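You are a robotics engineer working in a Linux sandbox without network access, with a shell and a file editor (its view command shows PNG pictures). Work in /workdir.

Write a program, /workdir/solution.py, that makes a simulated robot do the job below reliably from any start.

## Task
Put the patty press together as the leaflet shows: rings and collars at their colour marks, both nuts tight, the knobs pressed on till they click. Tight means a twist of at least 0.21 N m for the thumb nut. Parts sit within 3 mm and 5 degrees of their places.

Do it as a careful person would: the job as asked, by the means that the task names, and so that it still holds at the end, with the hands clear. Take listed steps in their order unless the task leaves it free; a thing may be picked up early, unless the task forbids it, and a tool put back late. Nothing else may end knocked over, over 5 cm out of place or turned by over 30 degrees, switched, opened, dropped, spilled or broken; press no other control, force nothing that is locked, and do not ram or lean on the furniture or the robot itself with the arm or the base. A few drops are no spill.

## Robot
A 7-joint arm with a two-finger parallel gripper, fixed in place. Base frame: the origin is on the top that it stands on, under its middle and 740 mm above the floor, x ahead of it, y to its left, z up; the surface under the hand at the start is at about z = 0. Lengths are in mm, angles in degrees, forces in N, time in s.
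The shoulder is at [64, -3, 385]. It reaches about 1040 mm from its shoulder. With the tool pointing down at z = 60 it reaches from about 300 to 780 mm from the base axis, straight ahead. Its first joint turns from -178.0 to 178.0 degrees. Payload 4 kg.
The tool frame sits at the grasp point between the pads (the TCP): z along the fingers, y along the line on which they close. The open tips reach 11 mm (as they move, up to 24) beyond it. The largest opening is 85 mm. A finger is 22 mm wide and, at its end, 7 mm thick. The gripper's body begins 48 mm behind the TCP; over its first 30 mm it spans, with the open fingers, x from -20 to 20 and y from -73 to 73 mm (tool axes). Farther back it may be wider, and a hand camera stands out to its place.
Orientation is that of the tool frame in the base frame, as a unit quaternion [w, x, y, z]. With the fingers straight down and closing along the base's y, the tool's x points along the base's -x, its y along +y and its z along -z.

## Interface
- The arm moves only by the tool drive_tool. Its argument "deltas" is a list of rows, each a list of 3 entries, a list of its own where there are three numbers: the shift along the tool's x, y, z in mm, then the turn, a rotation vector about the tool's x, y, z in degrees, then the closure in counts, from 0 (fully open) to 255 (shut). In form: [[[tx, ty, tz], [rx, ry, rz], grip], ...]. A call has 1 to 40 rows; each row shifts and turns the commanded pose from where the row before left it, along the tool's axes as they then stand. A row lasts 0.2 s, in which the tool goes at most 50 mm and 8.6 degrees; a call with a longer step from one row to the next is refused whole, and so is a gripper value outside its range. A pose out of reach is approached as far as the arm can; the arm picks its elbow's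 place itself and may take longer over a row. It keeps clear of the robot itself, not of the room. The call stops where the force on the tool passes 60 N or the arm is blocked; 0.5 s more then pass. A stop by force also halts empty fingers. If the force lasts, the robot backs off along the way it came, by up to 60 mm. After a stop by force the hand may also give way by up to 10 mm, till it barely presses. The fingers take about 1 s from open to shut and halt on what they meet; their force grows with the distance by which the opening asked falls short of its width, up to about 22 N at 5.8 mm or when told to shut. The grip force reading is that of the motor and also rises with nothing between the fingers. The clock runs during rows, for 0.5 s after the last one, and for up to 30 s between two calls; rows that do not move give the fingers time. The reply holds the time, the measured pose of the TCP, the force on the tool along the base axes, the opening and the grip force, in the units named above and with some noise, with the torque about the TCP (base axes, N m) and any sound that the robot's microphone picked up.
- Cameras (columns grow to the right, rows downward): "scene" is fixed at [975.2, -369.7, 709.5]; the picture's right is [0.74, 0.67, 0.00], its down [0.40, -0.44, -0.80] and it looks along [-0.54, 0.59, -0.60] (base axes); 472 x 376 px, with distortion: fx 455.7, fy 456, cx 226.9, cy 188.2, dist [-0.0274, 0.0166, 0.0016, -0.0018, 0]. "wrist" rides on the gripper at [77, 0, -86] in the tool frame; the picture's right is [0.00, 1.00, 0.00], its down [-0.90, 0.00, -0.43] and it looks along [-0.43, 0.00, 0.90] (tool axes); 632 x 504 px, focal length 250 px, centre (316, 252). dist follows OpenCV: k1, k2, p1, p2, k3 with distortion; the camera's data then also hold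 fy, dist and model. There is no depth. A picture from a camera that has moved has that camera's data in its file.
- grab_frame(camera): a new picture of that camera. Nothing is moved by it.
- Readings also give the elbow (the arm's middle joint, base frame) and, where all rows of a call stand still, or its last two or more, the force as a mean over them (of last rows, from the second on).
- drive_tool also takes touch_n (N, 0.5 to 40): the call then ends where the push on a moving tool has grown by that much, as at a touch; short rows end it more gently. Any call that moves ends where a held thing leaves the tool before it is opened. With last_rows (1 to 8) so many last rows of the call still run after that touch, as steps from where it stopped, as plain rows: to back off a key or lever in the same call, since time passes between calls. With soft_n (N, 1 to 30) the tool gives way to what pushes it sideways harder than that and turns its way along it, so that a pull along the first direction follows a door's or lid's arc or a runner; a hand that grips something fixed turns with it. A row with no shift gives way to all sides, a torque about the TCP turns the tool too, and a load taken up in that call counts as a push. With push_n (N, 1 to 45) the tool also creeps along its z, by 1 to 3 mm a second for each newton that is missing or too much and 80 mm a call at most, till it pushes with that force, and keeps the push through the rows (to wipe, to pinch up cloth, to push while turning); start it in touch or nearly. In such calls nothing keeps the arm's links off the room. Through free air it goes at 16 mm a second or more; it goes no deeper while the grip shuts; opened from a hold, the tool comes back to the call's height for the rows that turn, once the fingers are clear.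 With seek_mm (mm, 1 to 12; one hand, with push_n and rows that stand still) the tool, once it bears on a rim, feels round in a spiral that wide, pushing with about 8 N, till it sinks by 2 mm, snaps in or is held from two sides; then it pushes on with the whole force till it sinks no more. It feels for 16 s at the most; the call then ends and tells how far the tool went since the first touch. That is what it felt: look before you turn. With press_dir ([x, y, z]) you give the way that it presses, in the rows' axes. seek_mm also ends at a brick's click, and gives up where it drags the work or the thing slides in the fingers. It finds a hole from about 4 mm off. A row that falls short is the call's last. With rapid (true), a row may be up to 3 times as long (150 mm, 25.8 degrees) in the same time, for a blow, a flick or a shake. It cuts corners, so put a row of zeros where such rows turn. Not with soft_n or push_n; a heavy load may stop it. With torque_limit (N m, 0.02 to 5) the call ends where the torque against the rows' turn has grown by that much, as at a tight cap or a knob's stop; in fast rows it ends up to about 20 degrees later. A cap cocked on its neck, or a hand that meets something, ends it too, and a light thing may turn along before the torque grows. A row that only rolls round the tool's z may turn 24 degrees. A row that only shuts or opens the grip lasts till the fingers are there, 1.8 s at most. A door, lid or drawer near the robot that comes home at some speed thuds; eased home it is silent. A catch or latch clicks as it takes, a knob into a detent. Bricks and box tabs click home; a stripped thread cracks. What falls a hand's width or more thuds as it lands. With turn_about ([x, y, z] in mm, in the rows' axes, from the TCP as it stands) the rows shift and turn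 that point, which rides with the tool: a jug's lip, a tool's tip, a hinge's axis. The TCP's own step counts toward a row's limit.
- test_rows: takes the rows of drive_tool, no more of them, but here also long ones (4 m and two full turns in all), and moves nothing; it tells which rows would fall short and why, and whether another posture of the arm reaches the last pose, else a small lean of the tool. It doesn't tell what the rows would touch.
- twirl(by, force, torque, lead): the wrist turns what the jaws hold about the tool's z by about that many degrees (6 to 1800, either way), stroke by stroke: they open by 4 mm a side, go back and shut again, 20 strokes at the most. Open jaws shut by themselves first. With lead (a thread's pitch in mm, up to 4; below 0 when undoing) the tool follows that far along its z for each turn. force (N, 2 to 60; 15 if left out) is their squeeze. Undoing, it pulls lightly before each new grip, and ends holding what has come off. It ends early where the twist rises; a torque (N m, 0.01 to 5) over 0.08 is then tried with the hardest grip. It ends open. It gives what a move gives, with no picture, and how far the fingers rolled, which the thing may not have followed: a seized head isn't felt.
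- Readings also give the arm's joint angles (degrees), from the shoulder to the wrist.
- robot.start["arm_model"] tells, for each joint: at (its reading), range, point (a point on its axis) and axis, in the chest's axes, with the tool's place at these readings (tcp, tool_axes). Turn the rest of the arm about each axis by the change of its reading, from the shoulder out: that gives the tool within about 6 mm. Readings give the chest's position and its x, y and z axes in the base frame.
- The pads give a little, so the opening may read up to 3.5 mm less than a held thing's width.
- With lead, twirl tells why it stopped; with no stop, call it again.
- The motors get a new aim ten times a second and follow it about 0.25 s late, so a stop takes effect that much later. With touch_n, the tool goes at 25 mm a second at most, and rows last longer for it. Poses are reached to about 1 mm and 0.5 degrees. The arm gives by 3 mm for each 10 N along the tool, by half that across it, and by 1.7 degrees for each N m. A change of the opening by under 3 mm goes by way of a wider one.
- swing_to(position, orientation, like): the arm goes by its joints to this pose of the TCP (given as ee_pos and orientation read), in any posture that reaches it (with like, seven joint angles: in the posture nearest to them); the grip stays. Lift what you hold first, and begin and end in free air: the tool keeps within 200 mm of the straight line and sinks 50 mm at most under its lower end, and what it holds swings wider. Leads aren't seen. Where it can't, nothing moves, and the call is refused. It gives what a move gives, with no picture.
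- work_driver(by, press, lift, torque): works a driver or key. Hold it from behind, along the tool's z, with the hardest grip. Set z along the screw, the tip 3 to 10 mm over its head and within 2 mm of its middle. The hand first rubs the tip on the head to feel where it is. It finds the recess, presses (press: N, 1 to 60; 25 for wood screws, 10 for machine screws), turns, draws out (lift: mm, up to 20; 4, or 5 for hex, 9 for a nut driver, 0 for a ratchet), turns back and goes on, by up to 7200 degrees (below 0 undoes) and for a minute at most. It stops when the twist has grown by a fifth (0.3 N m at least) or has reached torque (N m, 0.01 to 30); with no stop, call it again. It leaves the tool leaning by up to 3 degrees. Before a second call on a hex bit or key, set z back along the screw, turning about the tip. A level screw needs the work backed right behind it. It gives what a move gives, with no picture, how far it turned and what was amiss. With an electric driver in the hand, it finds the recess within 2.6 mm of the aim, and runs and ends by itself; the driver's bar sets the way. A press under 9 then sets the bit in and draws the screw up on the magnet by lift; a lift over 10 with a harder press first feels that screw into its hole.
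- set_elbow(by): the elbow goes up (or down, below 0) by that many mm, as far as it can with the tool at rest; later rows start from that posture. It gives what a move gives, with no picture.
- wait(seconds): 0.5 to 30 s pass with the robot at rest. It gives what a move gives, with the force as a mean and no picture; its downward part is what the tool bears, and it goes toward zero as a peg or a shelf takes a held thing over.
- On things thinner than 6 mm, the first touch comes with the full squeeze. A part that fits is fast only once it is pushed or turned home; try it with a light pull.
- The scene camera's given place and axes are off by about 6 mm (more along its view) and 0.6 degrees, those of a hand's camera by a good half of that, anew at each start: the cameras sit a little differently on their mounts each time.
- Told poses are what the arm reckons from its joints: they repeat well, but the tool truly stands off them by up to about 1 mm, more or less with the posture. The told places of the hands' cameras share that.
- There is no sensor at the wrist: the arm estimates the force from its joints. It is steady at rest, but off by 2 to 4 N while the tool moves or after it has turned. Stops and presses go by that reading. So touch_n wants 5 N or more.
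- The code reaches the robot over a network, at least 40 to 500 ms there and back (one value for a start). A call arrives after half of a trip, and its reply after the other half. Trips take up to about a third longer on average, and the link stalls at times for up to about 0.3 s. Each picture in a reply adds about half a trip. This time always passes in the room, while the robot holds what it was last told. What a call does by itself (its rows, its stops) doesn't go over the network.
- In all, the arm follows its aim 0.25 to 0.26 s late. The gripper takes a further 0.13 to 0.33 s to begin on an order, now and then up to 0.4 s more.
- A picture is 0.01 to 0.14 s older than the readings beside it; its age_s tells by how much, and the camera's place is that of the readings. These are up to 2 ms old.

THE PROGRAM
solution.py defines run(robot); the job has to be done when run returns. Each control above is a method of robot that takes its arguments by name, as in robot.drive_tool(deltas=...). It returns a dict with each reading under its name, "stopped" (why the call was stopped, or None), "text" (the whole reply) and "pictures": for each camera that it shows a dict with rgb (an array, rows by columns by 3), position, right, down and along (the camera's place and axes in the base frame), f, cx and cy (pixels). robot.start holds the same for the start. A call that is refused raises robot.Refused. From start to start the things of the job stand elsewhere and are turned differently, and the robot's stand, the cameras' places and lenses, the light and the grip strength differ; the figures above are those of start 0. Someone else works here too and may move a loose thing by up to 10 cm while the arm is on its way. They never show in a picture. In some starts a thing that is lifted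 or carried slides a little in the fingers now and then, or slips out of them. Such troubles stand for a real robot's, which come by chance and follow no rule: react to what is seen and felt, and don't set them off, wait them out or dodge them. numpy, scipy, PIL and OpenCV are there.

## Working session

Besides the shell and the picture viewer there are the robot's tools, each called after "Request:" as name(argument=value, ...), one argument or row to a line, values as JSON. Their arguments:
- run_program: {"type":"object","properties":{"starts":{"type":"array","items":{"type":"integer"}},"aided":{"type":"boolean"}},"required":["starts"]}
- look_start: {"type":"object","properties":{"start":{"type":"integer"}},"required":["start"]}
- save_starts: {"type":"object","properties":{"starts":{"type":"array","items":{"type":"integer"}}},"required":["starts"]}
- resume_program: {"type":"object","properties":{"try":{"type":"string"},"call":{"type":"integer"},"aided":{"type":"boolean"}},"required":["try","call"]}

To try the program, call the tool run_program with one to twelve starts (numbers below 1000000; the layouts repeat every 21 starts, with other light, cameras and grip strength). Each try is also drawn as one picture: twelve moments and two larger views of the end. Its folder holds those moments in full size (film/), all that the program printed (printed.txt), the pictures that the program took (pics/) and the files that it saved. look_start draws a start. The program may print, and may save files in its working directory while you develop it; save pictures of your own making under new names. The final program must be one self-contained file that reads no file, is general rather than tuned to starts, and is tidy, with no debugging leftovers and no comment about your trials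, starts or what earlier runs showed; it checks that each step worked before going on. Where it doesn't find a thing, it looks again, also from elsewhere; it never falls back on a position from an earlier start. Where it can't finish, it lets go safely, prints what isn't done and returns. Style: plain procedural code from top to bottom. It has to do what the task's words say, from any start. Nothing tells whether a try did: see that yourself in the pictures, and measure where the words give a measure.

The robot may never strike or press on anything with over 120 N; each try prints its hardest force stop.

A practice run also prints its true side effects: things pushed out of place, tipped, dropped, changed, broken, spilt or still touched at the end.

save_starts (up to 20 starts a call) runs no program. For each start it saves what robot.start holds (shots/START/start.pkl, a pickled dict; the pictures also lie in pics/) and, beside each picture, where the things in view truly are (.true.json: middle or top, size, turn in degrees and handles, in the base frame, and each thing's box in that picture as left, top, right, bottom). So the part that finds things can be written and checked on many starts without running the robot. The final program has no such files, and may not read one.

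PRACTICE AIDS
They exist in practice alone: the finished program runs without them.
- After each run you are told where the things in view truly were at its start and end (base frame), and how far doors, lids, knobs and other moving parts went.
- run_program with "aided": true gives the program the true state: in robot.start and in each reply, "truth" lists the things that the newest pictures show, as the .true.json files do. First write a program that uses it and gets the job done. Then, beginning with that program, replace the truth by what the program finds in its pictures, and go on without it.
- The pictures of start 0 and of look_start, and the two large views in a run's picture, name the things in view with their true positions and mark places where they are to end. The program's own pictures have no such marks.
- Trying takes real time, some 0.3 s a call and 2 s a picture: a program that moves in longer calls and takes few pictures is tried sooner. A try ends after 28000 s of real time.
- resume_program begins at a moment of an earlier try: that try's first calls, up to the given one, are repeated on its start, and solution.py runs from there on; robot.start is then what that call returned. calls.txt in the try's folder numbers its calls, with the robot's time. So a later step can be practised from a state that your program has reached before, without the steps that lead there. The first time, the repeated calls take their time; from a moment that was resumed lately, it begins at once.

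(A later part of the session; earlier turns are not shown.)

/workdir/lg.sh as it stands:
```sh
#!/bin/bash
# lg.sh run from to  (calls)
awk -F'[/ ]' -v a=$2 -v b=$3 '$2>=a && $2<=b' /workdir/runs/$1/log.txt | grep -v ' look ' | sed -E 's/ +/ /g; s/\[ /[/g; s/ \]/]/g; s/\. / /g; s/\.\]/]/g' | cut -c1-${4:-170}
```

Request:
run_program(
  starts=[315,316,317,318,319,320,321,322,323,324,325],
  aided=true,
)

```text
start 315: the program ran to its end; ended at 1017 s after 482 calls; force stops 0; side effects: none; picture: runs/032_start315/film.png
truly, at the start (base frame, mm): press base middle [356.0, 166.0, 49.0], turned -87.0 degrees; mould disc middle [-194.0, 282.0, 6.0], turned 113.0 degrees; red mould ring middle [139.0, 271.0, 24.0], turned -1.0 degrees; press plunger middle [-166.0, 359.0, 42.0], turned -4.0 degrees; red stem collar middle [610.0, 160.0, 15.0], turned 124.0 degrees; mould disc middle [245.0, 118.0, 6.0], turned 39.0 degrees; yellow mould ring middle [-52.0, 270.0, 24.0], turned 0.0 degrees; press plunger middle [-39.0, 347.0, 50.0], turned 130.0 degrees; yellow stem collar middle [657.0, 194.0, 15.0], turned 75.0 degrees; mould disc middle [52.0, 389.0, 14.0], turned -82.0 degrees; green mould ring middle [46.0, 272.0, 24.0], turned -114.0 degrees; press plunger middle [366.0, 350.0, 42.0], turned -177.0 degrees; green stem collar middle [563.0, 132.0, 15.0], turned 2.0 degrees; spacer sleeve middle [447.0, 373.0, 29.0], turned -168.0 degrees; spacer sleeve middle [795.0, 130.0, 29.0], turned 76.0 degrees; press bridge middle [725.0, 275.0, 25.0], turned 90.0 degrees
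truly, at the end (base frame, mm): press base middle [356.0, 166.0, 49.0], turned -87.0 degrees; red mould ring middle [353.0, 234.0, 30.0], turned -72.0 degrees; press plunger middle [361.0, 99.0, 67.0], turned 152.0 degrees; red stem collar middle [353.0, 234.0, 89.0], turned 139.0 degrees; yellow mould ring middle [357.0, 167.0, 30.0], turned -146.0 degrees; press plunger middle [353.0, 235.0, 67.0], turned 76.0 degrees; yellow stem collar middle [357.0, 167.0, 89.0], turned 124.0 degrees; green mould ring middle [361.0, 99.0, 30.0], turned -137.0 degrees; press plunger middle [357.0, 167.0, 67.0], turned 153.0 degrees; green stem collar middle [360.0, 99.0, 89.0], turned -31.0 degrees; spacer sleeve middle [350.0, 287.0, 43.0], turned -173.0 degrees; spacer sleeve middle [363.0, 47.0, 43.0], turned -23.0 degrees; press bridge middle [356.0, 167.0, 77.0], turned 93.0 degrees; plunger knob middle [353.0, 235.0, 111.0], turned -115.0 degrees; plunger knob middle [357.0, 167.0, 111.0], turned -42.0 degrees; plunger knob middle [361.0, 99.0, 111.0], turned -149.0 degrees
The press is put together.
20 fitted; cpu 91 rss 339 | search8@35; pickfail disc@39; search0@44; slid disc [-0.   0.1  4.9]@91; pickfail plunger@157; search2@167; disturbed False 4@175; travelfail@373; insertfail@373; search0@378; slid collar [ 0.1  0.  -1.5]@422

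start 316: the program ran to its end; ended at 986 s after 429 calls; force stops 0; side effects: none; picture: runs/032_start316/film.png
truly, at the start (base frame, mm): press base middle [335.0, 355.0, 49.0], turned 0.0 degrees; mould disc middle [-161.0, 301.0, 6.0], turned 118.0 degrees; red mould ring middle [149.0, 288.0, 24.0], turned 113.0 degrees; press plunger middle [-170.0, 434.0, 42.0], turned 140.0 degrees; red stem collar middle [607.0, 170.0, 11.0], turned 138.0 degrees; mould disc middle [279.0, 211.0, 6.0], turned -16.0 degrees; yellow mould ring middle [-56.0, 292.0, 24.0], turned 115.0 degrees; press plunger middle [-74.0, 410.0, 50.0], turned -77.0 degrees; yellow stem collar middle [652.0, 242.0, 15.0], turned 15.0 degrees; mould disc middle [266.0, 120.0, 6.0], turned -57.0 degrees; green mould ring middle [39.0, 354.0, 24.0], turned -178.0 degrees; press plunger middle [58.0, 437.0, 50.0], turned 45.0 degrees; green stem collar middle [462.0, 190.0, 7.0], turned -174.0 degrees; spacer sleeve middle [350.0, 166.0, 29.0], turned -75.0 degrees; spacer sleeve middle [415.0, 243.0, 29.0], turned 136.0 degrees; press bridge middle [730.0, 331.0, 25.0], turned 93.0 degrees
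truly, at the end (base frame, mm): press base middle [335.0, 355.0, 49.0], turned 0.0 degrees; red mould ring middle [268.0, 354.0, 30.0], turned 82.0 degrees; press plunger middle [405.0, 356.0, 67.0], turned -22.0 degrees; red stem collar middle [268.0, 354.0, 89.0], turned -48.0 degrees; yellow mould ring middle [335.0, 355.0, 30.0], turned 36.0 degrees; press plunger middle [268.0, 354.0, 67.0], turned -113.0 degrees; yellow stem collar middle [335.0, 355.0, 89.0], turned 7.0 degrees; green mould ring middle [404.0, 355.0, 30.0], turned 144.0 degrees; press plunger middle [335.0, 354.0, 67.0], turned -27.0 degrees; green stem collar middle [404.0, 355.0, 89.0], turned -156.0 degrees; spacer sleeve middle [215.0, 355.0, 43.0], turned -56.0 degrees; spacer sleeve middle [455.0, 355.0, 43.0], turned 163.0 degrees; press bridge middle [336.0, 355.0, 77.0], turned -180.0 degrees; plunger knob middle [335.0, 354.0, 111.0], turned 151.0 degrees; plunger knob middle [268.0, 354.0, 111.0], turned 77.0 degrees; plunger knob middle [405.0, 356.0, 111.0], turned 65.0 degrees
The press is put together.
20 fitted; cpu 55 rss 288 | search4@26

start 317: the program ran to its end; ended at 83 s after 56 calls; force stops 0; side effects: none; picture: runs/032_start317/film.png
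truly, at the start (base frame, mm): press base middle [488.0, 14.0, 49.0], turned -45.0 degrees; mould disc middle [138.0, 383.0, 6.0], turned -67.0 degrees; red mould ring middle [341.0, 16.0, 16.0], turned 29.0 degrees; press plunger middle [221.0, 377.0, 47.0], turned 96.0 degrees; red stem collar middle [591.0, -266.0, 15.0], turned -18.0 degrees; mould disc middle [352.0, 298.0, 14.0], turned -45.0 degrees; yellow mould ring middle [190.0, 263.0, 24.0], turned -45.0 degrees; press plunger middle [297.0, 119.0, 50.0], turned -112.0 degrees; yellow stem collar middle [584.0, -327.0, 15.0], turned -111.0 degrees; mould disc middle [350.0, -129.0, 6.0], turned -51.0 degrees; green mould ring middle [351.0, 191.0, 24.0], turned -126.0 degrees; press plunger middle [260.0, 290.0, 50.0], turned -122.0 degrees; green stem collar middle [465.0, -184.0, 7.0], turned -156.0 degrees; spacer sleeve middle [466.0, -262.0, 29.0], turned -28.0 degrees; spacer sleeve middle [651.0, -28.0, 29.0], turned 33.0 degrees; press bridge middle [742.0, -283.0, 25.0], turned 45.0 degrees
truly, at the end (base frame, mm): press base middle [488.0, 14.0, 49.0], turned -45.0 degrees; mould disc middle [138.0, 383.0, 6.0], turned -67.0 degrees; red mould ring middle [341.0, 16.0, 16.0], turned 29.0 degrees; press plunger middle [221.0, 377.0, 47.0], turned 96.0 degrees; red stem collar middle [591.0, -266.0, 15.0], turned -18.0 degrees; mould disc middle [352.0, 298.0, 14.0], turned -45.0 degrees; yellow mould ring middle [190.0, 263.0, 24.0], turned -45.0 degrees; press plunger middle [297.0, 119.0, 50.0], turned -112.0 degrees; yellow stem collar middle [584.0, -327.0, 15.0], turned -111.0 degrees; mould disc middle [350.0, -129.0, 6.0], turned -51.0 degrees; green mould ring middle [351.0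, 191.0, 24.0], turned -126.0 degrees; press plunger middle [260.0, 290.0, 50.0], turned -122.0 degrees; green stem collar middle [465.0, -184.0, 7.0], turned -156.0 degrees; spacer sleeve middle [466.0, -262.0, 29.0], turned -28.0 degrees; spacer sleeve middle [651.0, -28.0, 29.0], turned 33.0 degrees; press bridge middle [742.0, -283.0, 25.0], turned 45.0 degrees
Not done: the base could not be measured. Still to be fitted: disc, disc, disc, ring, ring, ring, plunger, plunger, plunger, sleeve, sleeve, bridge, nut, nut, collar, collar, collar, knob, knob, knob
0 fitted; cpu 8 rss 175 |

start 318: the program ran to its end; ended at 861 s after 444 calls; force stops 0; side effects: none; picture: runs/032_start318/film.png
truly, at the start (base frame, mm): press base middle [335.0, 355.0, 49.0], turned 0.0 degrees; mould disc middle [346.0, 161.0, 6.0], turned -158.0 degrees; red mould ring middle [122.0, 320.0, 24.0], turned 0.0 degrees; press plunger middle [-54.0, 463.0, 50.0], turned -89.0 degrees; red stem collar middle [593.0, 220.0, 15.0], turned 0.0 degrees; mould disc middle [-151.0, 359.0, 6.0], turned 132.0 degrees; yellow mould ring middle [-52.0, 320.0, 24.0], turned 0.0 degrees; press plunger middle [45.0, 402.0, 50.0], turned -125.0 degrees; yellow stem collar middle [644.0, 245.0, 15.0], turned 155.0 degrees; mould disc middle [252.0, 254.0, 6.0], turned 14.0 degrees; green mould ring middle [35.0, 320.0, 24.0], turned 0.0 degrees; press plunger middle [160.0, 425.0, 50.0], turned -15.0 degrees; green stem collar middle [497.0, 246.0, 11.0], turned -76.0 degrees; spacer sleeve middle [439.0, 164.0, 29.0], turned 4.0 degrees; spacer sleeve middle [801.0, 168.0, 29.0], turned -48.0 degrees; press bridge middle [725.0, 325.0, 25.0], turned 90.0 degrees
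truly, at the end (base frame, mm): press base middle [335.0, 355.0, 49.0], turned 0.0 degrees; red mould ring middle [267.0, 356.0, 30.0], turned 2.0 degrees; press plunger middle [404.0, 354.0, 67.0], turned 157.0 degrees; red stem collar middle [593.0, 220.0, 15.0], turned 0.0 degrees; yellow mould ring middle [334.0, 355.0, 30.0], turned -66.0 degrees; press plunger middle [267.0, 355.0, 67.0], turned -152.0 degrees; yellow stem collar middle [644.0, 245.0, 15.0], turned 155.0 degrees; green mould ring middle [404.0, 354.0, 30.0], turned -114.0 degrees; press plunger middle [335.0, 355.0, 67.0], turned -2.0 degrees; green stem collar middle [497.0, 246.0, 11.0], turned -76.0 degrees; spacer sleeve middle [214.0, 355.0, 43.0], turned 59.0 degrees; spacer sleeve middle [454.0, 355.0, 43.0], turned -32.0 degrees; press bridge middle [336.0, 355.0, 77.0], turned -180.0 degrees; plunger knob middle [509.0, 333.0, 21.0], turned -174.0 degrees; plunger knob middle [566.0, 282.0, 21.0], turned -137.0 degrees; plunger knob middle [671.0, 344.0, 21.0], turned 176.0 degrees
Not done: the black nut could not be put at its place. Still to be fitted: nut, collar, collar, collar, knob, knob, knob
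13 fitted; cpu 159 rss 335 | search8@35; pickfail plunger@147; search4@160; slid plunger [-0.1  0.1 -1.2]@189; slid plunger [0.2 0.3 6.5]@217; retry plunger 14@219; pickfail nut@327; search0@332; pickfail nut@335; pickfail nut@338; pickfail nut@341; nomove@341; search0@346; pickfail nut@349; pickfail nut@352; search2@360; bump@365; pickfail nut@365; search2@374; nomove@374; search0@379; nomove@379; search0@384; nomove@384; search0@389; nomove@389; search0@394; nomove@394; search2@403; nomove@403; search2@412; nomove@412; search0@417; nomove@417; search0@422; nomove@422; search0@427; nomove@427; search0@432; nomove@432; search0@437; nomove@437; search0@442

start 319: the program ran to its end; ended at 865 s after 431 calls; force stops 0; side effects: none; picture: runs/032_start319/film.png
truly, at the start (base frame, mm): press base middle [331.0, 250.0, 49.0], turned 91.0 degrees; mould disc middle [-25.0, 410.0, 14.0], turned 86.0 degrees; red mould ring middle [108.0, 295.0, 24.0], turned 30.0 degrees; press plunger middle [-221.0, 389.0, 42.0], turned 25.0 degrees; red stem collar middle [520.0, 122.0, 11.0], turned -111.0 degrees; mould disc middle [208.0, 371.0, 6.0], turned -28.0 degrees; yellow mould ring middle [-155.0, 268.0, 23.0], turned -10.0 degrees; press plunger middle [269.0, 61.0, 42.0], turned -30.0 degrees; yellow stem collar middle [580.0, 144.0, 15.0], turned -75.0 degrees; green mould ring middle [-35.0, 317.0, 24.0], turned 105.0 degrees; press plunger middle [89.0, 403.0, 50.0], turned -17.0 degrees; green stem collar middle [421.0, 208.0, 7.0], turned 127.0 degrees; spacer sleeve middle [597.0, -17.0, 29.0], turned 89.0 degrees; spacer sleeve middle [430.0, 98.0, 29.0], turned 153.0 degrees; press bridge middle [675.0, 275.0, 25.0], turned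 90.0 degrees; plunger knob middle [477.0, 228.0, 21.0], turned 92.0 degrees
truly, at the end (base frame, mm): press base middle [331.0, 250.0, 49.0], turned 91.0 degrees; red mould ring middle [333.0, 182.0, 30.0], turned -3.0 degrees; press plunger middle [331.0, 319.0, 67.0], turned -122.0 degrees; red stem collar middle [332.0, 183.0, 89.0], turned -98.0 degrees; yellow mould ring middle [332.0, 250.0, 30.0], turned -103.0 degrees; press plunger middle [332.0, 250.0, 67.0], turned -29.0 degrees; yellow stem collar middle [332.0, 250.0, 89.0], turned -74.0 degrees; green mould ring middle [330.0, 319.0, 30.0], turned 52.0 degrees; press plunger middle [332.0, 183.0, 67.0], turned -50.0 degrees; green stem collar middle [331.0, 319.0, 89.0], turned 161.0 degrees; spacer sleeve middle [329.0, 371.0, 43.0], turned 77.0 degrees; spacer sleeve middle [333.0, 130.0, 43.0], turned 177.0 degrees; press bridge middle [331.0, 251.0, 77.0], turned 91.0 degrees; plunger knob middle [332.0, 183.0, 111.0], turned 75.0 degrees; plunger knob middle [332.0, 250.0, 111.0], turned 3.0 degrees; plunger knob middle [331.0, 319.0, 111.0], turned 2.0 degrees
The press is put together.
20 fitted; cpu 74 rss 316 | search8@35

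start 320: the program ran to its end; ended at 867 s after 460 calls; force stops 0; side effects: none; picture: runs/032_start320/film.png
truly, at the start (base frame, mm): press base middle [335.0, 355.0, 49.0], turned 0.0 degrees; mould disc middle [50.0, 290.0, 14.0], turned 90.0 degrees; red mould ring middle [135.0, 353.0, 24.0], turned -27.0 degrees; press plunger middle [-68.0, 393.0, 50.0], turned -118.0 degrees; red stem collar middle [593.0, 244.0, 15.0], turned -129.0 degrees; mould disc middle [219.0, 249.0, 6.0], turned -26.0 degrees; yellow mould ring middle [-193.0, 299.0, 16.0], turned 153.0 degrees; press plunger middle [58.0, 464.0, 50.0], turned -157.0 degrees; yellow stem collar middle [633.0, 182.0, 15.0], turned -129.0 degrees; mould disc middle [209.0, 129.0, 6.0], turned -91.0 degrees; green mould ring middle [28.0, 378.0, 24.0], turned 119.0 degrees; press plunger middle [369.0, 147.0, 42.0], turned 178.0 degrees; green stem collar middle [553.0, 236.0, 15.0], turned 88.0 degrees; spacer sleeve middle [327.0, 198.0, 29.0], turned -80.0 degrees; spacer sleeve middle [423.0, 213.0, 29.0], turned -124.0 degrees; press bridge middle [725.0, 325.0, 25.0], turned 90.0 degrees
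truly, at the end (base frame, mm): press base middle [335.0, 355.0, 49.0], turned 0.0 degrees; red mould ring middle [267.0, 356.0, 30.0], turned -52.0 degrees; press plunger middle [403.0, 355.0, 67.0], turned 152.0 degrees; red stem collar middle [268.0, 356.0, 89.0], turned -105.0 degrees; yellow mould ring middle [336.0, 355.0, 30.0], turned 0.0 degrees; press plunger middle [335.0, 355.0, 67.0], turned 132.0 degrees; yellow stem collar middle [336.0, 356.0, 89.0], turned -147.0 degrees; green mould ring middle [404.0, 355.0, 30.0], turned 8.0 degrees; press plunger middle [267.0, 355.0, 67.0], turned -118.0 degrees; green stem collar middle [403.0, 356.0, 89.0], turned 104.0 degrees; spacer sleeve middle [215.0, 355.0, 43.0], turned -75.0 degrees; spacer sleeve middle [455.0, 355.0, 43.0], turned -98.0 degrees; press bridge middle [334.0, 354.0, 77.0], turned 180.0 degrees; plunger knob middle [267.0, 355.0, 111.0], turned 91.0 degrees; plunger knob middle [335.0, 355.0, 111.0], turned 0.0 degrees; plunger knob middle [403.0, 355.0, 111.0], turned 88.0 degrees
The press is put together.
20 fitted; cpu 59 rss 320 | search8@34; setdown True@305; search2@314

start 321: the program ran to its end; ended at 845 s after 440 calls; force stops 0; side effects: none; picture: runs/032_start321/film.png
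truly, at the start (base frame, mm): press base middle [258.0, 281.0, 49.0], turned -92.0 degrees; red mould ring middle [87.0, 296.0, 24.0], turned -115.0 degrees; press plunger middle [-78.0, 417.0, 50.0], turned -131.0 degrees; red stem collar middle [566.0, 251.0, 15.0], turned -178.0 degrees; mould disc middle [94.0, 387.0, 14.0], turned 45.0 degrees; yellow mould ring middle [-102.0, 304.0, 24.0], turned 0.0 degrees; press plunger middle [12.0, 388.0, 50.0], turned 21.0 degrees; yellow stem collar middle [604.0, 236.0, 15.0], turned -69.0 degrees; green mould ring middle [-8.0, 309.0, 24.0], turned 107.0 degrees; press plunger middle [-196.0, 435.0, 42.0], turned 71.0 degrees; green stem collar middle [491.0, 231.0, 15.0], turned 40.0 degrees; spacer sleeve middle [538.0, 407.0, 37.0], turned -151.0 degrees; spacer sleeve middle [420.0, 244.0, 29.0], turned -170.0 degrees; press bridge middle [675.0, 325.0, 25.0], turned 90.0 degrees; plunger knob middle [485.0, 290.0, 21.0], turned 0.0 degrees; plunger knob middle [546.0, 290.0, 21.0], turned 0.0 degrees
truly, at the end (base frame, mm): press base middle [258.0, 281.0, 49.0], turned -92.0 degrees; red mould ring middle [260.0, 349.0, 30.0], turned -139.0 degrees; press plunger middle [258.0, 282.0, 67.0], turned 102.0 degrees; red stem collar middle [261.0, 349.0, 89.0], turned -117.0 degrees; yellow mould ring middle [259.0, 282.0, 30.0], turned -171.0 degrees; press plunger middle [260.0, 349.0, 67.0], turned -28.0 degrees; green mould ring middle [257.0, 214.0, 30.0], turned 65.0 degrees; press plunger middle [257.0, 214.0, 67.0], turned -51.0 degrees; green stem collar middle [257.0, 213.0, 89.0], turned 128.0 degrees; press bridge middle [259.0, 281.0, 77.0], turned 88.0 degrees; plunger knob middle [260.0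, 349.0, 111.0], turned 25.0 degrees; plunger knob middle [258.0, 282.0, 111.0], turned 34.0 degrees; plunger knob middle [257.0, 214.0, 111.0], turned -48.0 degrees; thumb nut middle [255.0, 161.0, 90.0], turned -165.0 degrees; mould board middle [-15.0, 309.0, 4.0], turned 0.0 degrees; blue crew t-shirt middle [263.0, 575.0, 48.0], its own corners (two of the hem, then the upper outer ends) [[271.0, 481.0, 8.0], [243.0, 585.0, 6.0], [392.0, 494.0, 16.0], [203.0, 506.0, 5.0]], the middle of its top edge [295.0, 685.0, 9.0], 12% lying open
The press is put together.
20 fitted; cpu 79 rss 303 | search8@36; slid plunger [ 0.1 -0.1  1.3]@171

start 322: the program ran to its end; ended at 981 s after 444 calls; force stops 0; side effects: none; picture: runs/032_start322/film.png
truly, at the start (base frame, mm): press base middle [351.0, 262.0, 49.0], turned 84.0 degrees; mould disc middle [-219.0, 450.0, 6.0], turned -39.0 degrees; red mould ring middle [100.0, 294.0, 24.0], turned 171.0 degrees; press plunger middle [-49.0, 444.0, 50.0], turned -43.0 degrees; red stem collar middle [552.0, 167.0, 7.0], turned 134.0 degrees; mould disc middle [185.0, 235.0, 6.0], turned -136.0 degrees; yellow mould ring middle [-165.0, 330.0, 21.0], turned 106.0 degrees; press plunger middle [73.0, 388.0, 50.0], turned -31.0 degrees; yellow stem collar middle [632.0, 195.0, 15.0], turned -16.0 degrees; mould disc middle [169.0, 386.0, 6.0], turned -103.0 degrees; green mould ring middle [-30.0, 329.0, 24.0], turned 179.0 degrees; press plunger middle [185.0, 95.0, 42.0], turned 171.0 degrees; green stem collar middle [485.0, 220.0, 15.0], turned 0.0 degrees; spacer sleeve middle [567.0, 570.0, 29.0], turned 19.0 degrees; spacer sleeve middle [763.0, 374.0, 29.0], turned 41.0 degrees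; press bridge middle [675.0, 325.0, 25.0], turned 90.0 degrees
truly, at the end (base frame, mm): press base middle [351.0, 262.0, 49.0], turned 84.0 degrees; red mould ring middle [344.0, 195.0, 30.0], turned 132.0 degrees; press plunger middle [351.0, 262.0, 67.0], turned -105.0 degrees; red stem collar middle [343.0, 194.0, 89.0], turned -96.0 degrees; yellow mould ring middle [352.0, 261.0, 30.0], turned 14.0 degrees; press plunger middle [344.0, 194.0, 67.0], turned -101.0 degrees; yellow stem collar middle [351.0, 262.0, 89.0], turned 32.0 degrees; green mould ring middle [357.0, 329.0, 30.0], turned 49.0 degrees; press plunger middle [358.0, 329.0, 67.0], turned -130.0 degrees; green stem collar middle [358.0, 330.0, 89.0], turned 20.0 degrees; spacer sleeve middle [363.0, 381.0, 43.0], turned 22.0 degrees; spacer sleeve middle [339.0, 143.0, 43.0], turned -36.0 degrees; press bridge middle [351.0, 263.0, 77.0], turned 84.0 degrees; plunger knob middle [344.0, 194.0, 111.0], turned -6.0 degrees; plunger knob middle [351.0, 262.0, 111.0], turned 48.0 degrees; plunger knob middle [358.0, 329.0, 111.0], turned -102.0 degrees
The press is put together.
20 fitted; cpu 69 rss 298 | search6@30; slid plunger [-2.6 -0.2  6.6]@195; retry plunger 20@197; nobase@212; nobase@218; slid nut [-0.   0.   1.6]@268; slid collar [-0.   0.1 -1.7]@350

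start 323: the program ran to its end; ended at 820 s after 452 calls; force stops 0; side effects: none; picture: runs/032_start323/film.png
truly, at the start (base frame, mm): press base middle [341.0, 367.0, 49.0], turned 7.0 degrees; red mould ring middle [90.0, 305.0, 24.0], turned -178.0 degrees; press plunger middle [-87.0, 451.0, 50.0], turned 8.0 degrees; red stem collar middle [555.0, 242.0, 15.0], turned -98.0 degrees; mould disc middle [310.0, 91.0, 6.0], turned 63.0 degrees; yellow mould ring middle [-63.0, 339.0, 24.0], turned -162.0 degrees; press plunger middle [37.0, 450.0, 50.0], turned 146.0 degrees; yellow stem collar middle [630.0, 225.0, 15.0], turned 15.0 degrees; mould disc middle [294.0, 223.0, 6.0], turned 134.0 degrees; green mould ring middle [12.0, 317.0, 24.0], turned -4.0 degrees; press plunger middle [118.0, 408.0, 50.0], turned -80.0 degrees; green stem collar middle [477.0, 263.0, 7.0], turned -21.0 degrees; spacer sleeve middle [419.0, 126.0, 29.0], turned 19.0 degrees; spacer sleeve middle [464.0, 171.0, 29.0], turned 100.0 degrees; press bridge middle [725.0, 325.0, 25.0], turned 90.0 degrees; plunger knob middle [535.0, 290.0, 21.0], turned 0.0 degrees
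truly, at the end (base frame, mm): press base middle [341.0, 367.0, 49.0], turned 7.0 degrees; red mould ring middle [274.0, 358.0, 30.0], turned 72.0 degrees; press plunger middle [408.0, 375.0, 67.0], turned -62.0 degrees; red stem collar middle [274.0, 359.0, 89.0], turned -36.0 degrees; yellow mould ring middle [341.0, 367.0, 30.0], turned 157.0 degrees; press plunger middle [341.0, 367.0, 67.0], turned 100.0 degrees; yellow stem collar middle [341.0, 368.0, 89.0], turned 13.0 degrees; green mould ring middle [409.0, 374.0, 30.0], turned -58.0 degrees; press plunger middle [274.0, 359.0, 67.0], turned -127.0 degrees; green stem collar middle [408.0, 375.0, 89.0], turned -86.0 degrees; spacer sleeve middle [460.0, 382.0, 43.0], turned 28.0 degrees; spacer sleeve middle [222.0, 352.0, 43.0], turned -165.0 degrees; press bridge middle [341.0, 366.0, 77.0], turned -173.0 degrees; plunger knob middle [274.0, 359.0, 111.0], turned 8.0 degrees; plunger knob middle [341.0, 367.0, 111.0], turned 49.0 degrees; plunger knob middle [408.0, 375.0, 111.0], turned -94.0 degrees
The press is put together.
20 fitted; cpu 57 rss 295 | search6@30; slid plunger [0.1 0.  1.3]@147; setdown True@301; search0@306

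start 324: the program ran to its end; ended at 1152 s after 519 calls; force stops 0; side effects: none; picture: runs/032_start324/film.png
truly, at the start (base frame, mm): press base middle [496.0, 18.0, 49.0], turned -40.0 degrees; red mould ring middle [332.0, 159.0, 24.0], turned 40.0 degrees; red stem collar middle [563.0, -261.0, 15.0], turned 52.0 degrees; mould disc middle [330.0, -82.0, 6.0], turned 178.0 degrees; press plunger middle [287.0, -7.0, 42.0], turned -131.0 degrees; yellow stem collar middle [604.0, -283.0, 15.0], turned -60.0 degrees; mould disc middle [449.0, -133.0, 6.0], turned 179.0 degrees; green mould ring middle [339.0, 307.0, 24.0], turned -147.0 degrees; press plunger middle [409.0, 234.0, 50.0], turned -56.0 degrees; green stem collar middle [500.0, -174.0, 7.0], turned -75.0 degrees; spacer sleeve middle [768.0, -361.0, 10.0], turned 40.0 degrees; spacer sleeve middle [711.0, -216.0, 37.0], turned -57.0 degrees; press bridge middle [743.0, -283.0, 25.0], turned 45.0 degrees; plunger knob middle [583.0, -173.0, 21.0], turned -45.0 degrees; plunger knob middle [627.0, -216.0, 21.0], turned -45.0 degrees; plunger knob middle [670.0, -259.0, 21.0], turned -45.0 degrees
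truly, at the end (base frame, mm): press base middle [496.0, 18.0, 49.0], turned -40.0 degrees; red mould ring middle [444.0, 62.0, 30.0], turned 140.0 degrees; press plunger middle [549.0, -24.0, 67.0], turned 167.0 degrees; red stem collar middle [444.0, 62.0, 89.0], turned 84.0 degrees; yellow mould ring middle [496.0, 19.0, 30.0], turned 149.0 degrees; press plunger middle [496.0, 19.0, 67.0], turned -180.0 degrees; yellow stem collar middle [496.0, 19.0, 89.0], turned 35.0 degrees; green mould ring middle [549.0, -24.0, 30.0], turned 112.0 degrees; press plunger middle [444.0, 62.0, 67.0], turned -96.0 degrees; green stem collar middle [549.0, -25.0, 89.0], turned -59.0 degrees; spacer sleeve middle [588.0, -59.0, 43.0], turned -119.0 degrees; spacer sleeve middle [405.0, 95.0, 43.0], turned -161.0 degrees; press bridge middle [497.0, 18.0, 77.0], turned 140.0 degrees; plunger knob middle [496.0, 19.0, 111.0], turned 24.0 degrees; plunger knob middle [444.0, 62.0, 111.0], turned -20.0 degrees; plunger knob middle [549.0, -24.0, 111.0], turned 13.0 degrees
The press is put together.
20 fitted; cpu 93 rss 342 | search8@35; slid disc [ 0.1  0.4 -1.6]@82; travelfail@98; insertfail@98; notfitted ring@100; search0@104; bump@112; pickfail ring@112; search2@121; pickfail plunger@184; search4@197; setdown True@284; search0@289

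start 325: the program ran to its end; ended at 815 s after 448 calls; force stops 0; side effects: none; picture: runs/032_start325/film.png
truly, at the start (base frame, mm): press base middle [346.0, 372.0, 49.0], turned -5.0 degrees; mould disc middle [-175.0, 310.0, 6.0], turned 81.0 degrees; red mould ring middle [122.0, 320.0, 24.0], turned 0.0 degrees; press plunger middle [-75.0, 455.0, 50.0], turned 59.0 degrees; red stem collar middle [577.0, 207.0, 15.0], turned -114.0 degrees; mould disc middle [239.0, 230.0, 6.0], turned -107.0 degrees; yellow mould ring middle [-92.0, 298.0, 24.0], turned -114.0 degrees; press plunger middle [21.0, 447.0, 50.0], turned 15.0 degrees; yellow stem collar middle [651.0, 220.0, 15.0], turned 0.0 degrees; mould disc middle [347.0, 189.0, 6.0], turned 78.0 degrees; green mould ring middle [10.0, 299.0, 24.0], turned 172.0 degrees; press plunger middle [122.0, 420.0, 50.0], turned 0.0 degrees; green stem collar middle [507.0, 244.0, 15.0], turned 12.0 degrees; spacer sleeve middle [546.0, 122.0, 29.0], turned 82.0 degrees; spacer sleeve middle [369.0, 270.0, 29.0], turned -20.0 degrees; press bridge middle [725.0, 325.0, 25.0], turned 90.0 degrees
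truly, at the end (base frame, mm): press base middle [346.0, 372.0, 49.0], turned -5.0 degrees; red mould ring middle [279.0, 378.0, 30.0], turned -89.0 degrees; press plunger middle [414.0, 366.0, 67.0], turned -30.0 degrees; red stem collar middle [279.0, 379.0, 89.0], turned -65.0 degrees; yellow mould ring middle [346.0, 372.0, 30.0], turned -177.0 degrees; press plunger middle [346.0, 373.0, 67.0], turned -55.0 degrees; yellow stem collar middle [346.0, 373.0, 89.0], turned 57.0 degrees; green mould ring middle [415.0, 366.0, 30.0], turned 86.0 degrees; press plunger middle [279.0, 378.0, 67.0], turned -24.0 degrees; green stem collar middle [414.0, 366.0, 89.0], turned 60.0 degrees; spacer sleeve middle [465.0, 361.0, 43.0], turned 95.0 degrees; spacer sleeve middle [226.0, 384.0, 43.0], turned -7.0 degrees; press bridge middle [347.0, 373.0, 77.0], turned 175.0 degrees; plunger knob middle [279.0, 378.0, 111.0], turned 15.0 degrees; plunger knob middle [346.0, 373.0, 111.0], turned 39.0 degrees; plunger knob middle [414.0, 366.0, 111.0], turned -84.0 degrees
The press is put together.
20 fitted; cpu 62 rss 327 | search6@33; pickfail ring@92; search0@97
```

```bash
cd /workdir; cat src/5_finding.py; ./lg.sh 032_start317 0 60 | head -40
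```

```text
# ---------------------------------------------------------------- finding the base

def base_in(view):
    """The likeliest base in a view, from its row of marks: support, pose and the marks' colours."""
    spots = {}
    for colour in MARK_COLOURS:
        _, _, stats, centres = cv2.connectedComponentsWithStats(tinted(view, colour))
        largest = [k for k in np.argsort(-stats[:, 4])[:25] if k and stats[k, 4] >= 10]
        spots[colour] = on_level(view, centres[largest], BASE_SIZE[2])
    found = [(0.0, None, None)]
    for order in permutations(MARK_COLOURS):
        for first, last in product(spots[order[0]], spots[order[2]]):
            middle = (first + last) / 2
            if abs(length(last - first) - 2 * STATIONS[2]) < 18 and (length(spots[order[1]] - middle) < 9).any():
                axes = turn(UP * heading_of(last - first))
                pose = middle - axes @ [0, MARK_Y, BASE_SIZE[2]], axes
                pose = fit([view], "base", pose, [6, 6, 0, 0, 0, 3], (6, 4, 3, 2))
                found.append((support([view], "base", None, pose), pose, order))
    return best_of(found)


def look_twice():
    """Two views side by side, which also tell what stands in the room."""
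    first = look()
    sides = state.aim[0] + np.outer([-40, 40], state.aim[1][:, 1]), np.stack([state.aim[1]] * 2)
    joints, strain = postures(sides)
    cost = ((strain + length(joints - state.joints) / 2).min(1) + (hand_overreach(sides) / 15) ** 2
            + crowding(height_maps(), carried(sides, load_points(12.0))))
    drive((sides[0][cost.argmin()], state.aim[1]), 21)
    views = [first, look()]
    if length(views[1].tool[0] - first.tool[0]) > 25:
        note_room(*views)
    return views


def table_spots():
    spots = grid(np.arange(-600, 1000, 35), np.arange(-800, 800, 35), [BOARD_TOP])
    under_stand = ((spots > STAND[0] + 30) & (spots < STAND[1] - 30))[:, :2].all(1)
    return spots[(length(spots[:, :2] - SHOULDER[:2]) < 900) & ~under_stand]


def coverage(maps, tools, spots):
    """How well the wrist camera sees each spot from each pose of the tool, from 0 to 1."""
    eyes = carried(tools, state.mount[0][None])
    x, y, z = np.moveaxis((spots - eyes) @ tools[1] @ state.mount[1], -1, 0)
    framed = (np.abs(x) < 1.1 * z) & (y > -0.85 * z) & (y < np.where(np.abs(x) < 0.25 * z, 0.55, 0.12) * z)
    return framed * in_sight(maps, eyes[:, 0], spots) * np.clip((560 - length(spots - eyes)) / 200, 0, 1)


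def best_lookout(centres, spread, looked_from):
    """The posture from which most shows of what is near these centres and has not been seen yet."""
    maps, spots = height_maps(), table_spots()
    gaps = cKDTree(np.array(centres)[:, :2]).query(spots[:, :2])[0]
    need = np.exp(-gaps / spread) * (maps[16][cells_of(spots)] < 125)
    if looked_from:
        need *= np.exp(-2 * coverage(maps, stacked(looked_from), spots).sum(0))
    spots = spots[state.random.choice(len(spots), 160, p=need / need.sum())]
    places = spots[state.random.integers(len(spots), size=4000)] + state.random.normal(0, 140, (4000, 3))
    places = places[np.argsort(overreach(places), kind="stable")[:500]]
    places[:, 2] = state.random.uniform(190, 290, len(places))
    leans = state.random.normal(0, 16, (len(places), 3)) * [1, 1, 0]
    tools = places, np.stack([turn(lean) @ pointing_down(state.random.uniform(0, 360)) for lean in leans])
    joints, strain = postures(tools)
    effort = strain + np.abs(joints - state.joints).max(-1) / 20
    risk = (hand_overreach(tools) / 10) ** 3 + 20 * crowding(maps, carried(raised(tools, -25), load_points(12.0)))
    best = ((coverage(maps, tools, spots).sum(1) + 0.01) / (14 + effort.min(1) + risk)).argmax()
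    return joints[best, effort[best].argmin()]


def posture_for(pose):
    joints, strain = postures(pose)
    effort = strain + np.abs(joints - state.joints).max(-1) / 100
    return joints[effort.argmin()] if np.isfinite(effort.min()) else None


def sight_base():
    """Looks for the base with both cameras, from one place after another."""
    looked_from = []
    for _ in range(10):
        for view in (look(), make_view(state.robot.grab_frame(camera="scene")["pictures"]["scene"])):
            score, pose, order = base_in(view)
            if score > 0.3:
                state.base, state.marks = pose, order
                return
        looked_from.append(state.tool)
        travel(best_lookout([state.start], 400, looked_from))
        state.visited.append(state.tool[0])
    raise RuntimeError("the base was not found")


def measure_base():
    """Looks at the base from all sides, which gives its pose and how the camera truly sits."""
    for _ in range(3):
        sight_base()
        inward = heading_of(SHOULDER - state.base[0])
        views = []
        for roll in np.array([135, 45, -45, -135]) * (1 if state.joints[6] > 0 else -1):
            above = state.base[0] + turn(UP * inward) @ [0, roll / 2.5, TRAVEL_HEIGHT + 15]
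            posture = posture_for((above, pointing_down(inward + roll)))
            if posture is not None and travel(posture):
                views += look_twice()
        score, pose, order = best_of([base_in(view) for view in views[::2]] + [(0.0, None, None)])
        if score > 0.25 and len(views) > 4:
            state.mount = CAMERA_MOUNT
            pose = fit(views, "base", pose, [9, 9, 0, 0, 0, 3], (12, 9, 7))
            state.base, state.marks = calibrate(views, [("base", pose, [9, 9, 0, 0, 0, 9])])[0], order
            if support(views, "base", None, state.base) > 0.5:
                return views
    raise RuntimeError("the base could not be measured")


4/3 swing [494 -48 160] [-18 38 -18 107 18 38 126] dq 1 w 85.1
5/5 drive [465.7 -76.4 159.7] F [-1.6 2.2 1.3] w 85.1 j [-24 129] 
10/7 swing [492 -12 160] [8 36 14 108 -13 37 60] dq 3 w 85.1
12/9 drive [521.3 -40.2 159.9] F [-1.1 4 1] w 85.1 j [5 64] 
18/11 swing [492 24 160] [14 37 16 108 -16 37 -32] dq 0 w 85.1
20/13 drive [464.1 -4.4 160.1] F [-1.8 3.6 1.7] w 85.1 j [10 -28] 
26/15 swing [492 60 160] [20 37 18 108 -17 38 -126] dq 1 w 85.1
28/17 drive [463.3 87.9 160.6] F [0.4 0.9 1] w 85.1 j [25 -129] 
31/21 swing [495 68 160] [8 37 -1 106 1 37 -143] dq 0 w 85.1
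33/23 drive [524.1 41.1 159.8] F [-0.6 2.4 1.5] w 85.1 j [4 -138] 
38/25 swing [497 32 160] [-6 38 -15 106 15 38 -61] dq 1 w 85.1
40/27 drive [469.3 3.3 159.6] F [-1.4 4.8 0.8] w 85.1 j [-10 -58] 
46/29 swing [497 -4 160] [-12 38 -16 107 17 38 32] dq 0 w 85.1
47/31 drive [527.1 -31.2 159.8] F [-1.8 4 2.4] w 85.1 j [-15 36] 
53/33 swing [499 -40 160] [-17 38 -18 106 18 38 126] dq 1 w 85.1
54/35 drive [470.9 -68.9 160.5] F [-0.5 2.1 0.8] w 85.1 j [-22 130] 
57/39 swing [488 -49 160] [-19 38 -18 108 18 37 126] dq 1 w 85.1
58/41 drive [459.3 -77.8 160.1] F [-0.3 1.9 0.2] w 85.1 j [-24 130] 
63/43 swing [487 -14 160] [8 36 14 110 -14 36 61] dq 2 w 85.1
65/45 drive [516.5 -41.2 159.9] F [-1.9 3.9 1.8] w 85.1 j [4 63] 
71/47 swing [487 23 160] [15 36 18 109 -17 37 -31] dq 1 w 85.1
72/49 drive [459.2 -5.8 160.3] F [-1.8 3.9 1.3] w 85.1 j [11 -27] 
79/51 swing [487 59 160] [20 37 18 109 -18 37 -125] dq 1 w 85.1
80/53 drive [458.4 86.9 160.2] F [0.5 1.1 2.2] w 85.1 j [25 -128] 
83/55 drive [457.8 86.7 230.6] F [-0.9 1.7 1.2] w 85.1 j [29 -132] 
```

```bash
cd /workdir && ./lg.sh 032_start318 320 392 150 | grep -v swing; cat dev/at.py; ls runs/032_start317
```

```text
607/321 sight True nut [578.2 474 6] t37.7 s0.64 d [0.3 -0.5 -0.2]
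609/322 drive [575.4 477.8 63.5] F [1.4 1 0] w 41.2 j [41 -123] 
609/323 sight True nut [578.1 474.1 6.7] t37.9 s0.63 d [-0.1 0.1 0.7]
612/324 drive [576.8 477.5 35.4] F [-0.2 -1.2 -0.9] w 41.2 j [41 -123] 
613/325 drive [576.7 477.6 35.6] F [-0.3 -0.9 -1.2] w 28.8 j [41 -123] 
616/327 drive [576.6 478.3 177.8] F [-0.7 -2 -0.6] w 0.0 j [41 -125] stopped in row 6: the held thing left the tool; the commanded pose is 
616/327 !! pickfail nut
617/328 drive [576.6 478.4 177.7] F [-0.5 -1.3 -0.5] w 41.2 j [41 -125] 
618/329 drive [576.6 478.4 177.7] F [-0.6 -1.4 -0.6] w 70.0 j [41 -125] 
620/331 drive [536.9 476.2 175.5] F [0 0.2 -0.9] w 70.0 j [44 -127] 
620/332 searched [] collar [501.6 245.7 5.1] t29.5 s0.75 nut [498 549.7 16] t180.0 s0.72
620/332 !! search0
620/332 undisturbed True 0
620/332 pick nut [498 549.7 16] t180.0 s0.72 cost 110 lean 180 w 29.3 to [370 220 19] 180.0
626/334 sight True nut [497.7 549.8 16] t180.0 s0.72 d [-0.3 0.1 0]
631/335 drive [495.8 546.5 89.2] F [0.6 -0.4 -1.9] w 41.5 j [53 -155] stopped in row 6: the force on the tool changed by as much as was aske 
631/335 !! pickfail nut
633/336 drive [495 546.2 168.5] F [-1 -1.1 -1.5] w 41.2 j [54 -156] 
633/336 undisturbed True 0
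633/336 pick nut [497.7 549.8 16] t180.0 s0.72 cost 119 lean 180 w 29.3 to [370 220 19] 180.0
636/338 sight False nut [504.6 547.2 22.5] t163.3 s0.48 d [7 -2.6 6.5]
636/338 !! pickfail nut
636/338 undisturbed True 0
636/338 pick nut [504.6 547.2 22.5] t163.3 s0.48 cost 127 lean 165 w 29.3 to [370 220 19] 180.0
657/341 sight False nut [507.1 550.2 18.9] t149.4 s0.39 d [2.5 3 -3.6]
657/341 !! pickfail nut
657/341 undisturbed True 0
657/341 !! nomove
667/343 drive [531.5 397.2 200.5] F [-1.5 1.5 -0.8] w 70.0 j [37 27] 
669/345 drive [546.5 363.4 184.2] F [-2.4 2.6 0.1] w 70.0 j [32 32] 
669/346 searched [] collar [501.6 245.7 5.1] t29.5 s0.75 nut [506.2 549 16] t180.0 s0.74
669/346 !! search0
669/346 pick nut [506.2 549 16] t180.0 s0.74 cost 142 lean 165 w 29.3 to [362.3 220 21] 105.0
682/348 sight True nut [506.1 549.5 16] t180.0 s0.58 d [-0.1 0.5 -0]
688/349 drive [499.9 542.8 85.2] F [-1.4 -1.3 0.3] w 41.5 j [54 -152] stopped in row 6: the force on the tool changed by as much as was aske 
688/349 !! pickfail nut
689/350 drive [500.1 543.3 170.3] F [-1.1 -0.6 0.2] w 41.2 j [55 -154] 
689/350 undisturbed True 0
689/350 pick nut [506.1 549.5 16] t180.0 s0.58 cost 139 lean 165 w 29.3 to [362.3 220 21] 105.0
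692/352 sight False nut [504.9 547.5 16] t180.0 s0.14 d [-1.2 -2.1 -0]
692/352 !! pickfail nut
694/353 drive [500.2 537.6 171.7] F [0.3 -0.6 1.9] w 70.0 j [55 -154] 
695/355 drive [535.8 519.6 171.8] F [-2 -1.4 0] w 70.0 j [51 -151] 
701/359 drive [498.6 470 214] F [-0.6 -2 1.4] w 70.0 j [37 -101] 
701/360 searched [] collar [501.6 245.7 5.1] t29.5 s0.75 nut [517.2 549.6 16] t180.0 s0.64
701/360 !! search2
701/360 undisturbed True 0
701/360 pick nut [517.2 549.6 16] t180.0 s0.64 cost 147 lean 180 w 29.3 to [370 220 19] 180.0
714/362 sight True nut [516.9 549.4 16] t180.0 s0.74 d [-0.4 -0.2 0]
720/363 drive [515.9 554.7 49.7] F [2.7 2.7 0] w 41.2 j [50 47] 
720/364 sight True nut [517.2 549.3 16] t180.0 s0.64 d [0.3 -0.1 0]
722/365 drive [515.1 554.7 31.3] F [-2.1 -1 -0.3] w 41.2 j [50 47] stopped in row 7: the force on the tool changed by as much as was aske 
722/365 !! bump
722/365 !! pickfail nut
724/366 drive [515.7 553.8 167.3] F [-1.4 -0.6 -0.7] w 41.2 j [50 47] 
725/367 drive [515.9 554 167.6] F [-1.9 -0.3 -0.1] w 70.0 j [50 47] 
726/369 drive [475.6 548.1 167.7] F [-3 -2.4 -1.3] w 70.0 j [52 45] 
734/373 drive [472.7 406.2 249.7] F [-2 -3 -0.3] w 70.0 j [24 95] 
734/374 searched [] collar [501.6 245.7 5.1] t29.5 s0.75 nut [518.8 549.4 16] t180.0 s0.64
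734/374 !! search2
734/374 undisturbed True 0
734/374 !! nomove
743/376 drive [606.6 424.8 255.7] F [-1.3 -4.8 -1.9] w 70.0 j [25 151] 
744/378 drive [607.6 387 244.4] F [-0.1 -3.3 0] w 70.0 j [21 154] 
744/379 searched [] collar [501.6 245.7 5.1] t29.5 s0.75 nut [518.9 549 16] t180.0 s0.78
744/379 !! search0
744/379 !! nomove
752/381 drive [650.5 452.1 242.4] F [-2.9 -3.6 -0.7] w 70.0 j [12 117] 
753/383 drive [686.1 459.1 257.1] F [-1.6 -0.6 -0.6] w 70.0 j [14 112] 
753/384 searched [] collar [501.6 245.7 5.1] t29.5 s0.75 nut [519.1 548.7 16] t180.0 s0.72
753/384 !! search0
753/384 !! nomove
760/386 drive [590.1 425.9 251.1] F [-1 -1 -0.7] w 70.0 j [23 136] 
761/388 drive [579 390.9 235.1] F [-1.6 -3.2 -1.6] w 70.0 j [18 139] 
761/389 searched [] collar [501.6 245.7 5.1] t29.5 s0.75 nut [518.8 549 16] t180.0 s0.79
761/389 !! search0
761/389 !! nomove
768/391 drive [611.3 470 198.1] F [-1.8 -2.9 0.5] w 70.0 j [29 130] 
# at.py RUN:CALL ... : the wrist views taken at or just before these calls
from lib import *
import re
ims=[]
for a in sys.argv[1:]:
    r,c=a.split(':');r=R(r);n=[int(l.split()[-1]) for l in open(r+'/log.txt') if ' look ' in l and int(re.match(r'\d+/(\d+)',l).group(1))<=int(c)][-1]
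    im=(255*(cv2.imdecode(pickle.load(open(f'{r}/v{n:03d}.pkl','rb'))['picture']['rgb'],1)/255)**.8).astype('uint8')[20:420,116:516].copy();cv2.putText(im,f'{a} v{n}',(2,14),0,.5,(255,255,0),1);ims.append(im)
sheet(ims,min(len(ims),4))
calls.txt
end.st
film
film.png
log.txt
pics
printed.txt
solution.py
v000.pkl
v001.pkl
v002.pkl
v003.pkl
v004.pkl
v005.pkl
v006.pkl
v007.pkl
v008.pkl
v009.pkl
v010.pkl
v011.pkl
v012.pkl
v013.pkl
v014.pkl
v015.pkl
v016.pkl
v017.pkl
v018.pkl
v019.pkl
v020.pkl
v021.pkl
v022.pkl
v023.pkl
v024.pkl
v025.pkl
v026.pkl
v027.pkl
```

```bash
cd /workdir/dev && cat lib.py; python at.py 032_317:4 032_317:8 032_317:12 032_317:16 032_318:334 032_318:348 032_318:364 032_318:379
```

```text
import glob,pickle,time,json,sys
src=''.join(open(f).read() for f in sorted(glob.glob('/workdir/src/[0-9]*.py')))
open('/tmp/sol_all.py','w').write(src)
exec(compile(src,'/tmp/sol_all.py','exec'))
from PIL import Image
np.set_printoptions(precision=2,suppress=True,linewidth=160)
CAM_AX=Rotation.from_euler('xyz',[-25.47,0,90],degrees=True).as_matrix()
state.mount=(np.array([76.6,0,-86.6]),CAM_AX)
def oldview(f):
    d=pickle.load(open(f,'rb'));v=make_view(d,(d['ee_pos'],camera_axes(d)@CAM_AX.T),d['width']);return v
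def crop(view,kind,pose,size=236,margin=1.35,text='',gam=.75):
    P,_,sk=model(kind,pose,camera_of(view)[0]);u=project(view,P);c=(u.min(0)+u.max(0))/2;r=max((u.max(0)-u.min(0)).max()/2*margin,15)
    s=size/2/r;M=np.array([[s,0,size/2-s*c[0]],[0,s,size/2-s*c[1]]])
    im=(255*(cv2.warpAffine(view.smooth*STEP,M,(size,size),flags=cv2.INTER_CUBIC).clip(0,255)/255)**gam).astype('uint8')
    for q,ok in zip(u*s+M[:,2],shows(view,P)): cv2.circle(im,(int(q[0]*8),int(q[1]*8)),8,(255,0,255) if ok else (0,255,255),-1,cv2.LINE_AA,3)
    cv2.putText(im,text,(2,12),0,.42,(0,0,0),3);cv2.putText(im,text,(2,12),0,.42,(255,255,0),1)
    return im
def sheet(ims,cols=8,out='/workdir/pics/a.png'):
    ims=list(ims)
    while len(ims)%cols: ims.append(ims[0]*0)
    Image.fromarray(np.vstack([np.hstack(ims[i:i+cols]) for i in range(0,len(ims),cols)])).save(out)

def loadview(run,n):
    d=pickle.load(open(f'{run}/v{n:03d}.pkl','rb'));p=d['picture'];p['rgb']=cv2.imdecode(p['rgb'],1)
    v=make_view(p,d['tool'],d['opening']);v.n=n;v.truth=d['truth'];return v
def R(tag): return sorted(glob.glob(f'/workdir/runs/{tag}'))[-1]
def loadstate(run,name='end',views=True):
    d=pickle.load(open(f'{run}/{name}.st','rb'));vars(state).update(bumps=[],first_views=[],tried=[],area=None,border=45);vars(state).update(d)
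    state.board_votes=np.unpackbits(d['board_votes'])[:MAP_CELLS**2].reshape(MAP_CELLS,-1).astype('f4')
    C={}
    for p in state.loose+state.fitted: p.colour=p.colour if p.kind!='plunger' else 'steel'
    state.first_views=[loadview(run,n) for n in state.first_views] if views else []
    if views:
        for p in state.loose: p.views=[C.setdefault(n,None) or C.__setitem__(n,loadview(run,n)) or C[n] for n in p.views]
def allviews(run,n=999): return [loadview(run,k) for k in range(min(n,len(glob.glob(run+'/v???.pkl'))))]
def mapim(V=()):
    H=height_maps()[2];im=cv2.applyColorMap((np.sqrt(H.clip(0,300)/300)*255).astype('uint8'),cv2.COLORMAP_TURBO)[...,::-1].copy()
    g=grid(np.arange(MAP_CELLS),np.arange(MAP_CELLS))*CELL+MAP_CORNER;o=overreach(g).reshape(H.shape);im[(o>0)&(o<3)]=200
    f=lambda p:tuple(int(i) for i in cells_of(p)[::-1])
    for v in V: cv2.line(im,f(v.tool[0]),f(camera_of(v)[0]),(255,255,255));cv2.putText(im,str(v.n),f(v.tool[0]),0,.4,(255,255,255))
    return im
TRUTH=json.load(open('/workdir/dev/truth.json'))
def truths(s):
    T={(n,tuple(c)):(n,np.array(c),t) for n,c,y,t in TRUTH[str(s%21)]}
    for t in getattr(state,'truth',{}).values(): T[(t['name'],tuple(t['centre']))]=(t['name'],np.array(t['centre']),t['tilt'])
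    return list(T.values())
def nearest_truth(s,kind,pose):
    m=middle_of(kind,pose);n,c,t=min(truths(s),key=lambda e:length((e[1]-m)[:2]));return (n.split()[-1],(m-c).round(1),t) if length((c-m)[:2])<20 else None
def desc(s,p): 
    x=nearest_truth(s,p.kind,p.pose);t=angle_between(p.pose[1][:,2],UP)
    return f"{p.kind[:4]} {p.score:.2f} "+(f't{t:.0f} ' if t>.1 else '')+(f'{middle_of(p.kind,p.pose).round()}' if x is None else (f'e{length(x[1]):.1f}'+(f'(t{x[2]})' if x[2] else '') if x[0]==p.kind else 'WRONG '+x[0]))Traceback (most recent call last):
  File "/workdir/dev/at.py", line 6, in <module>
    r,c=a.split(':');r=R(r);n=[int(l.split()[-1]) for l in open(r+'/log.txt') if ' look ' in l and int(re.match(r'\d+/(\d+)',l).group(1))<=int(c)][-1]
                       ~^^^
  File "/workdir/dev/lib.py", line 26, in R
    def R(tag): return sorted(glob.glob(f'/workdir/runs/{tag}'))[-1]
                       ~~~~~~~~~~~~~~~~~~~~~~~~~~~~~~~~~~~~~~~~~^^^^
IndexError: list index out of range
```

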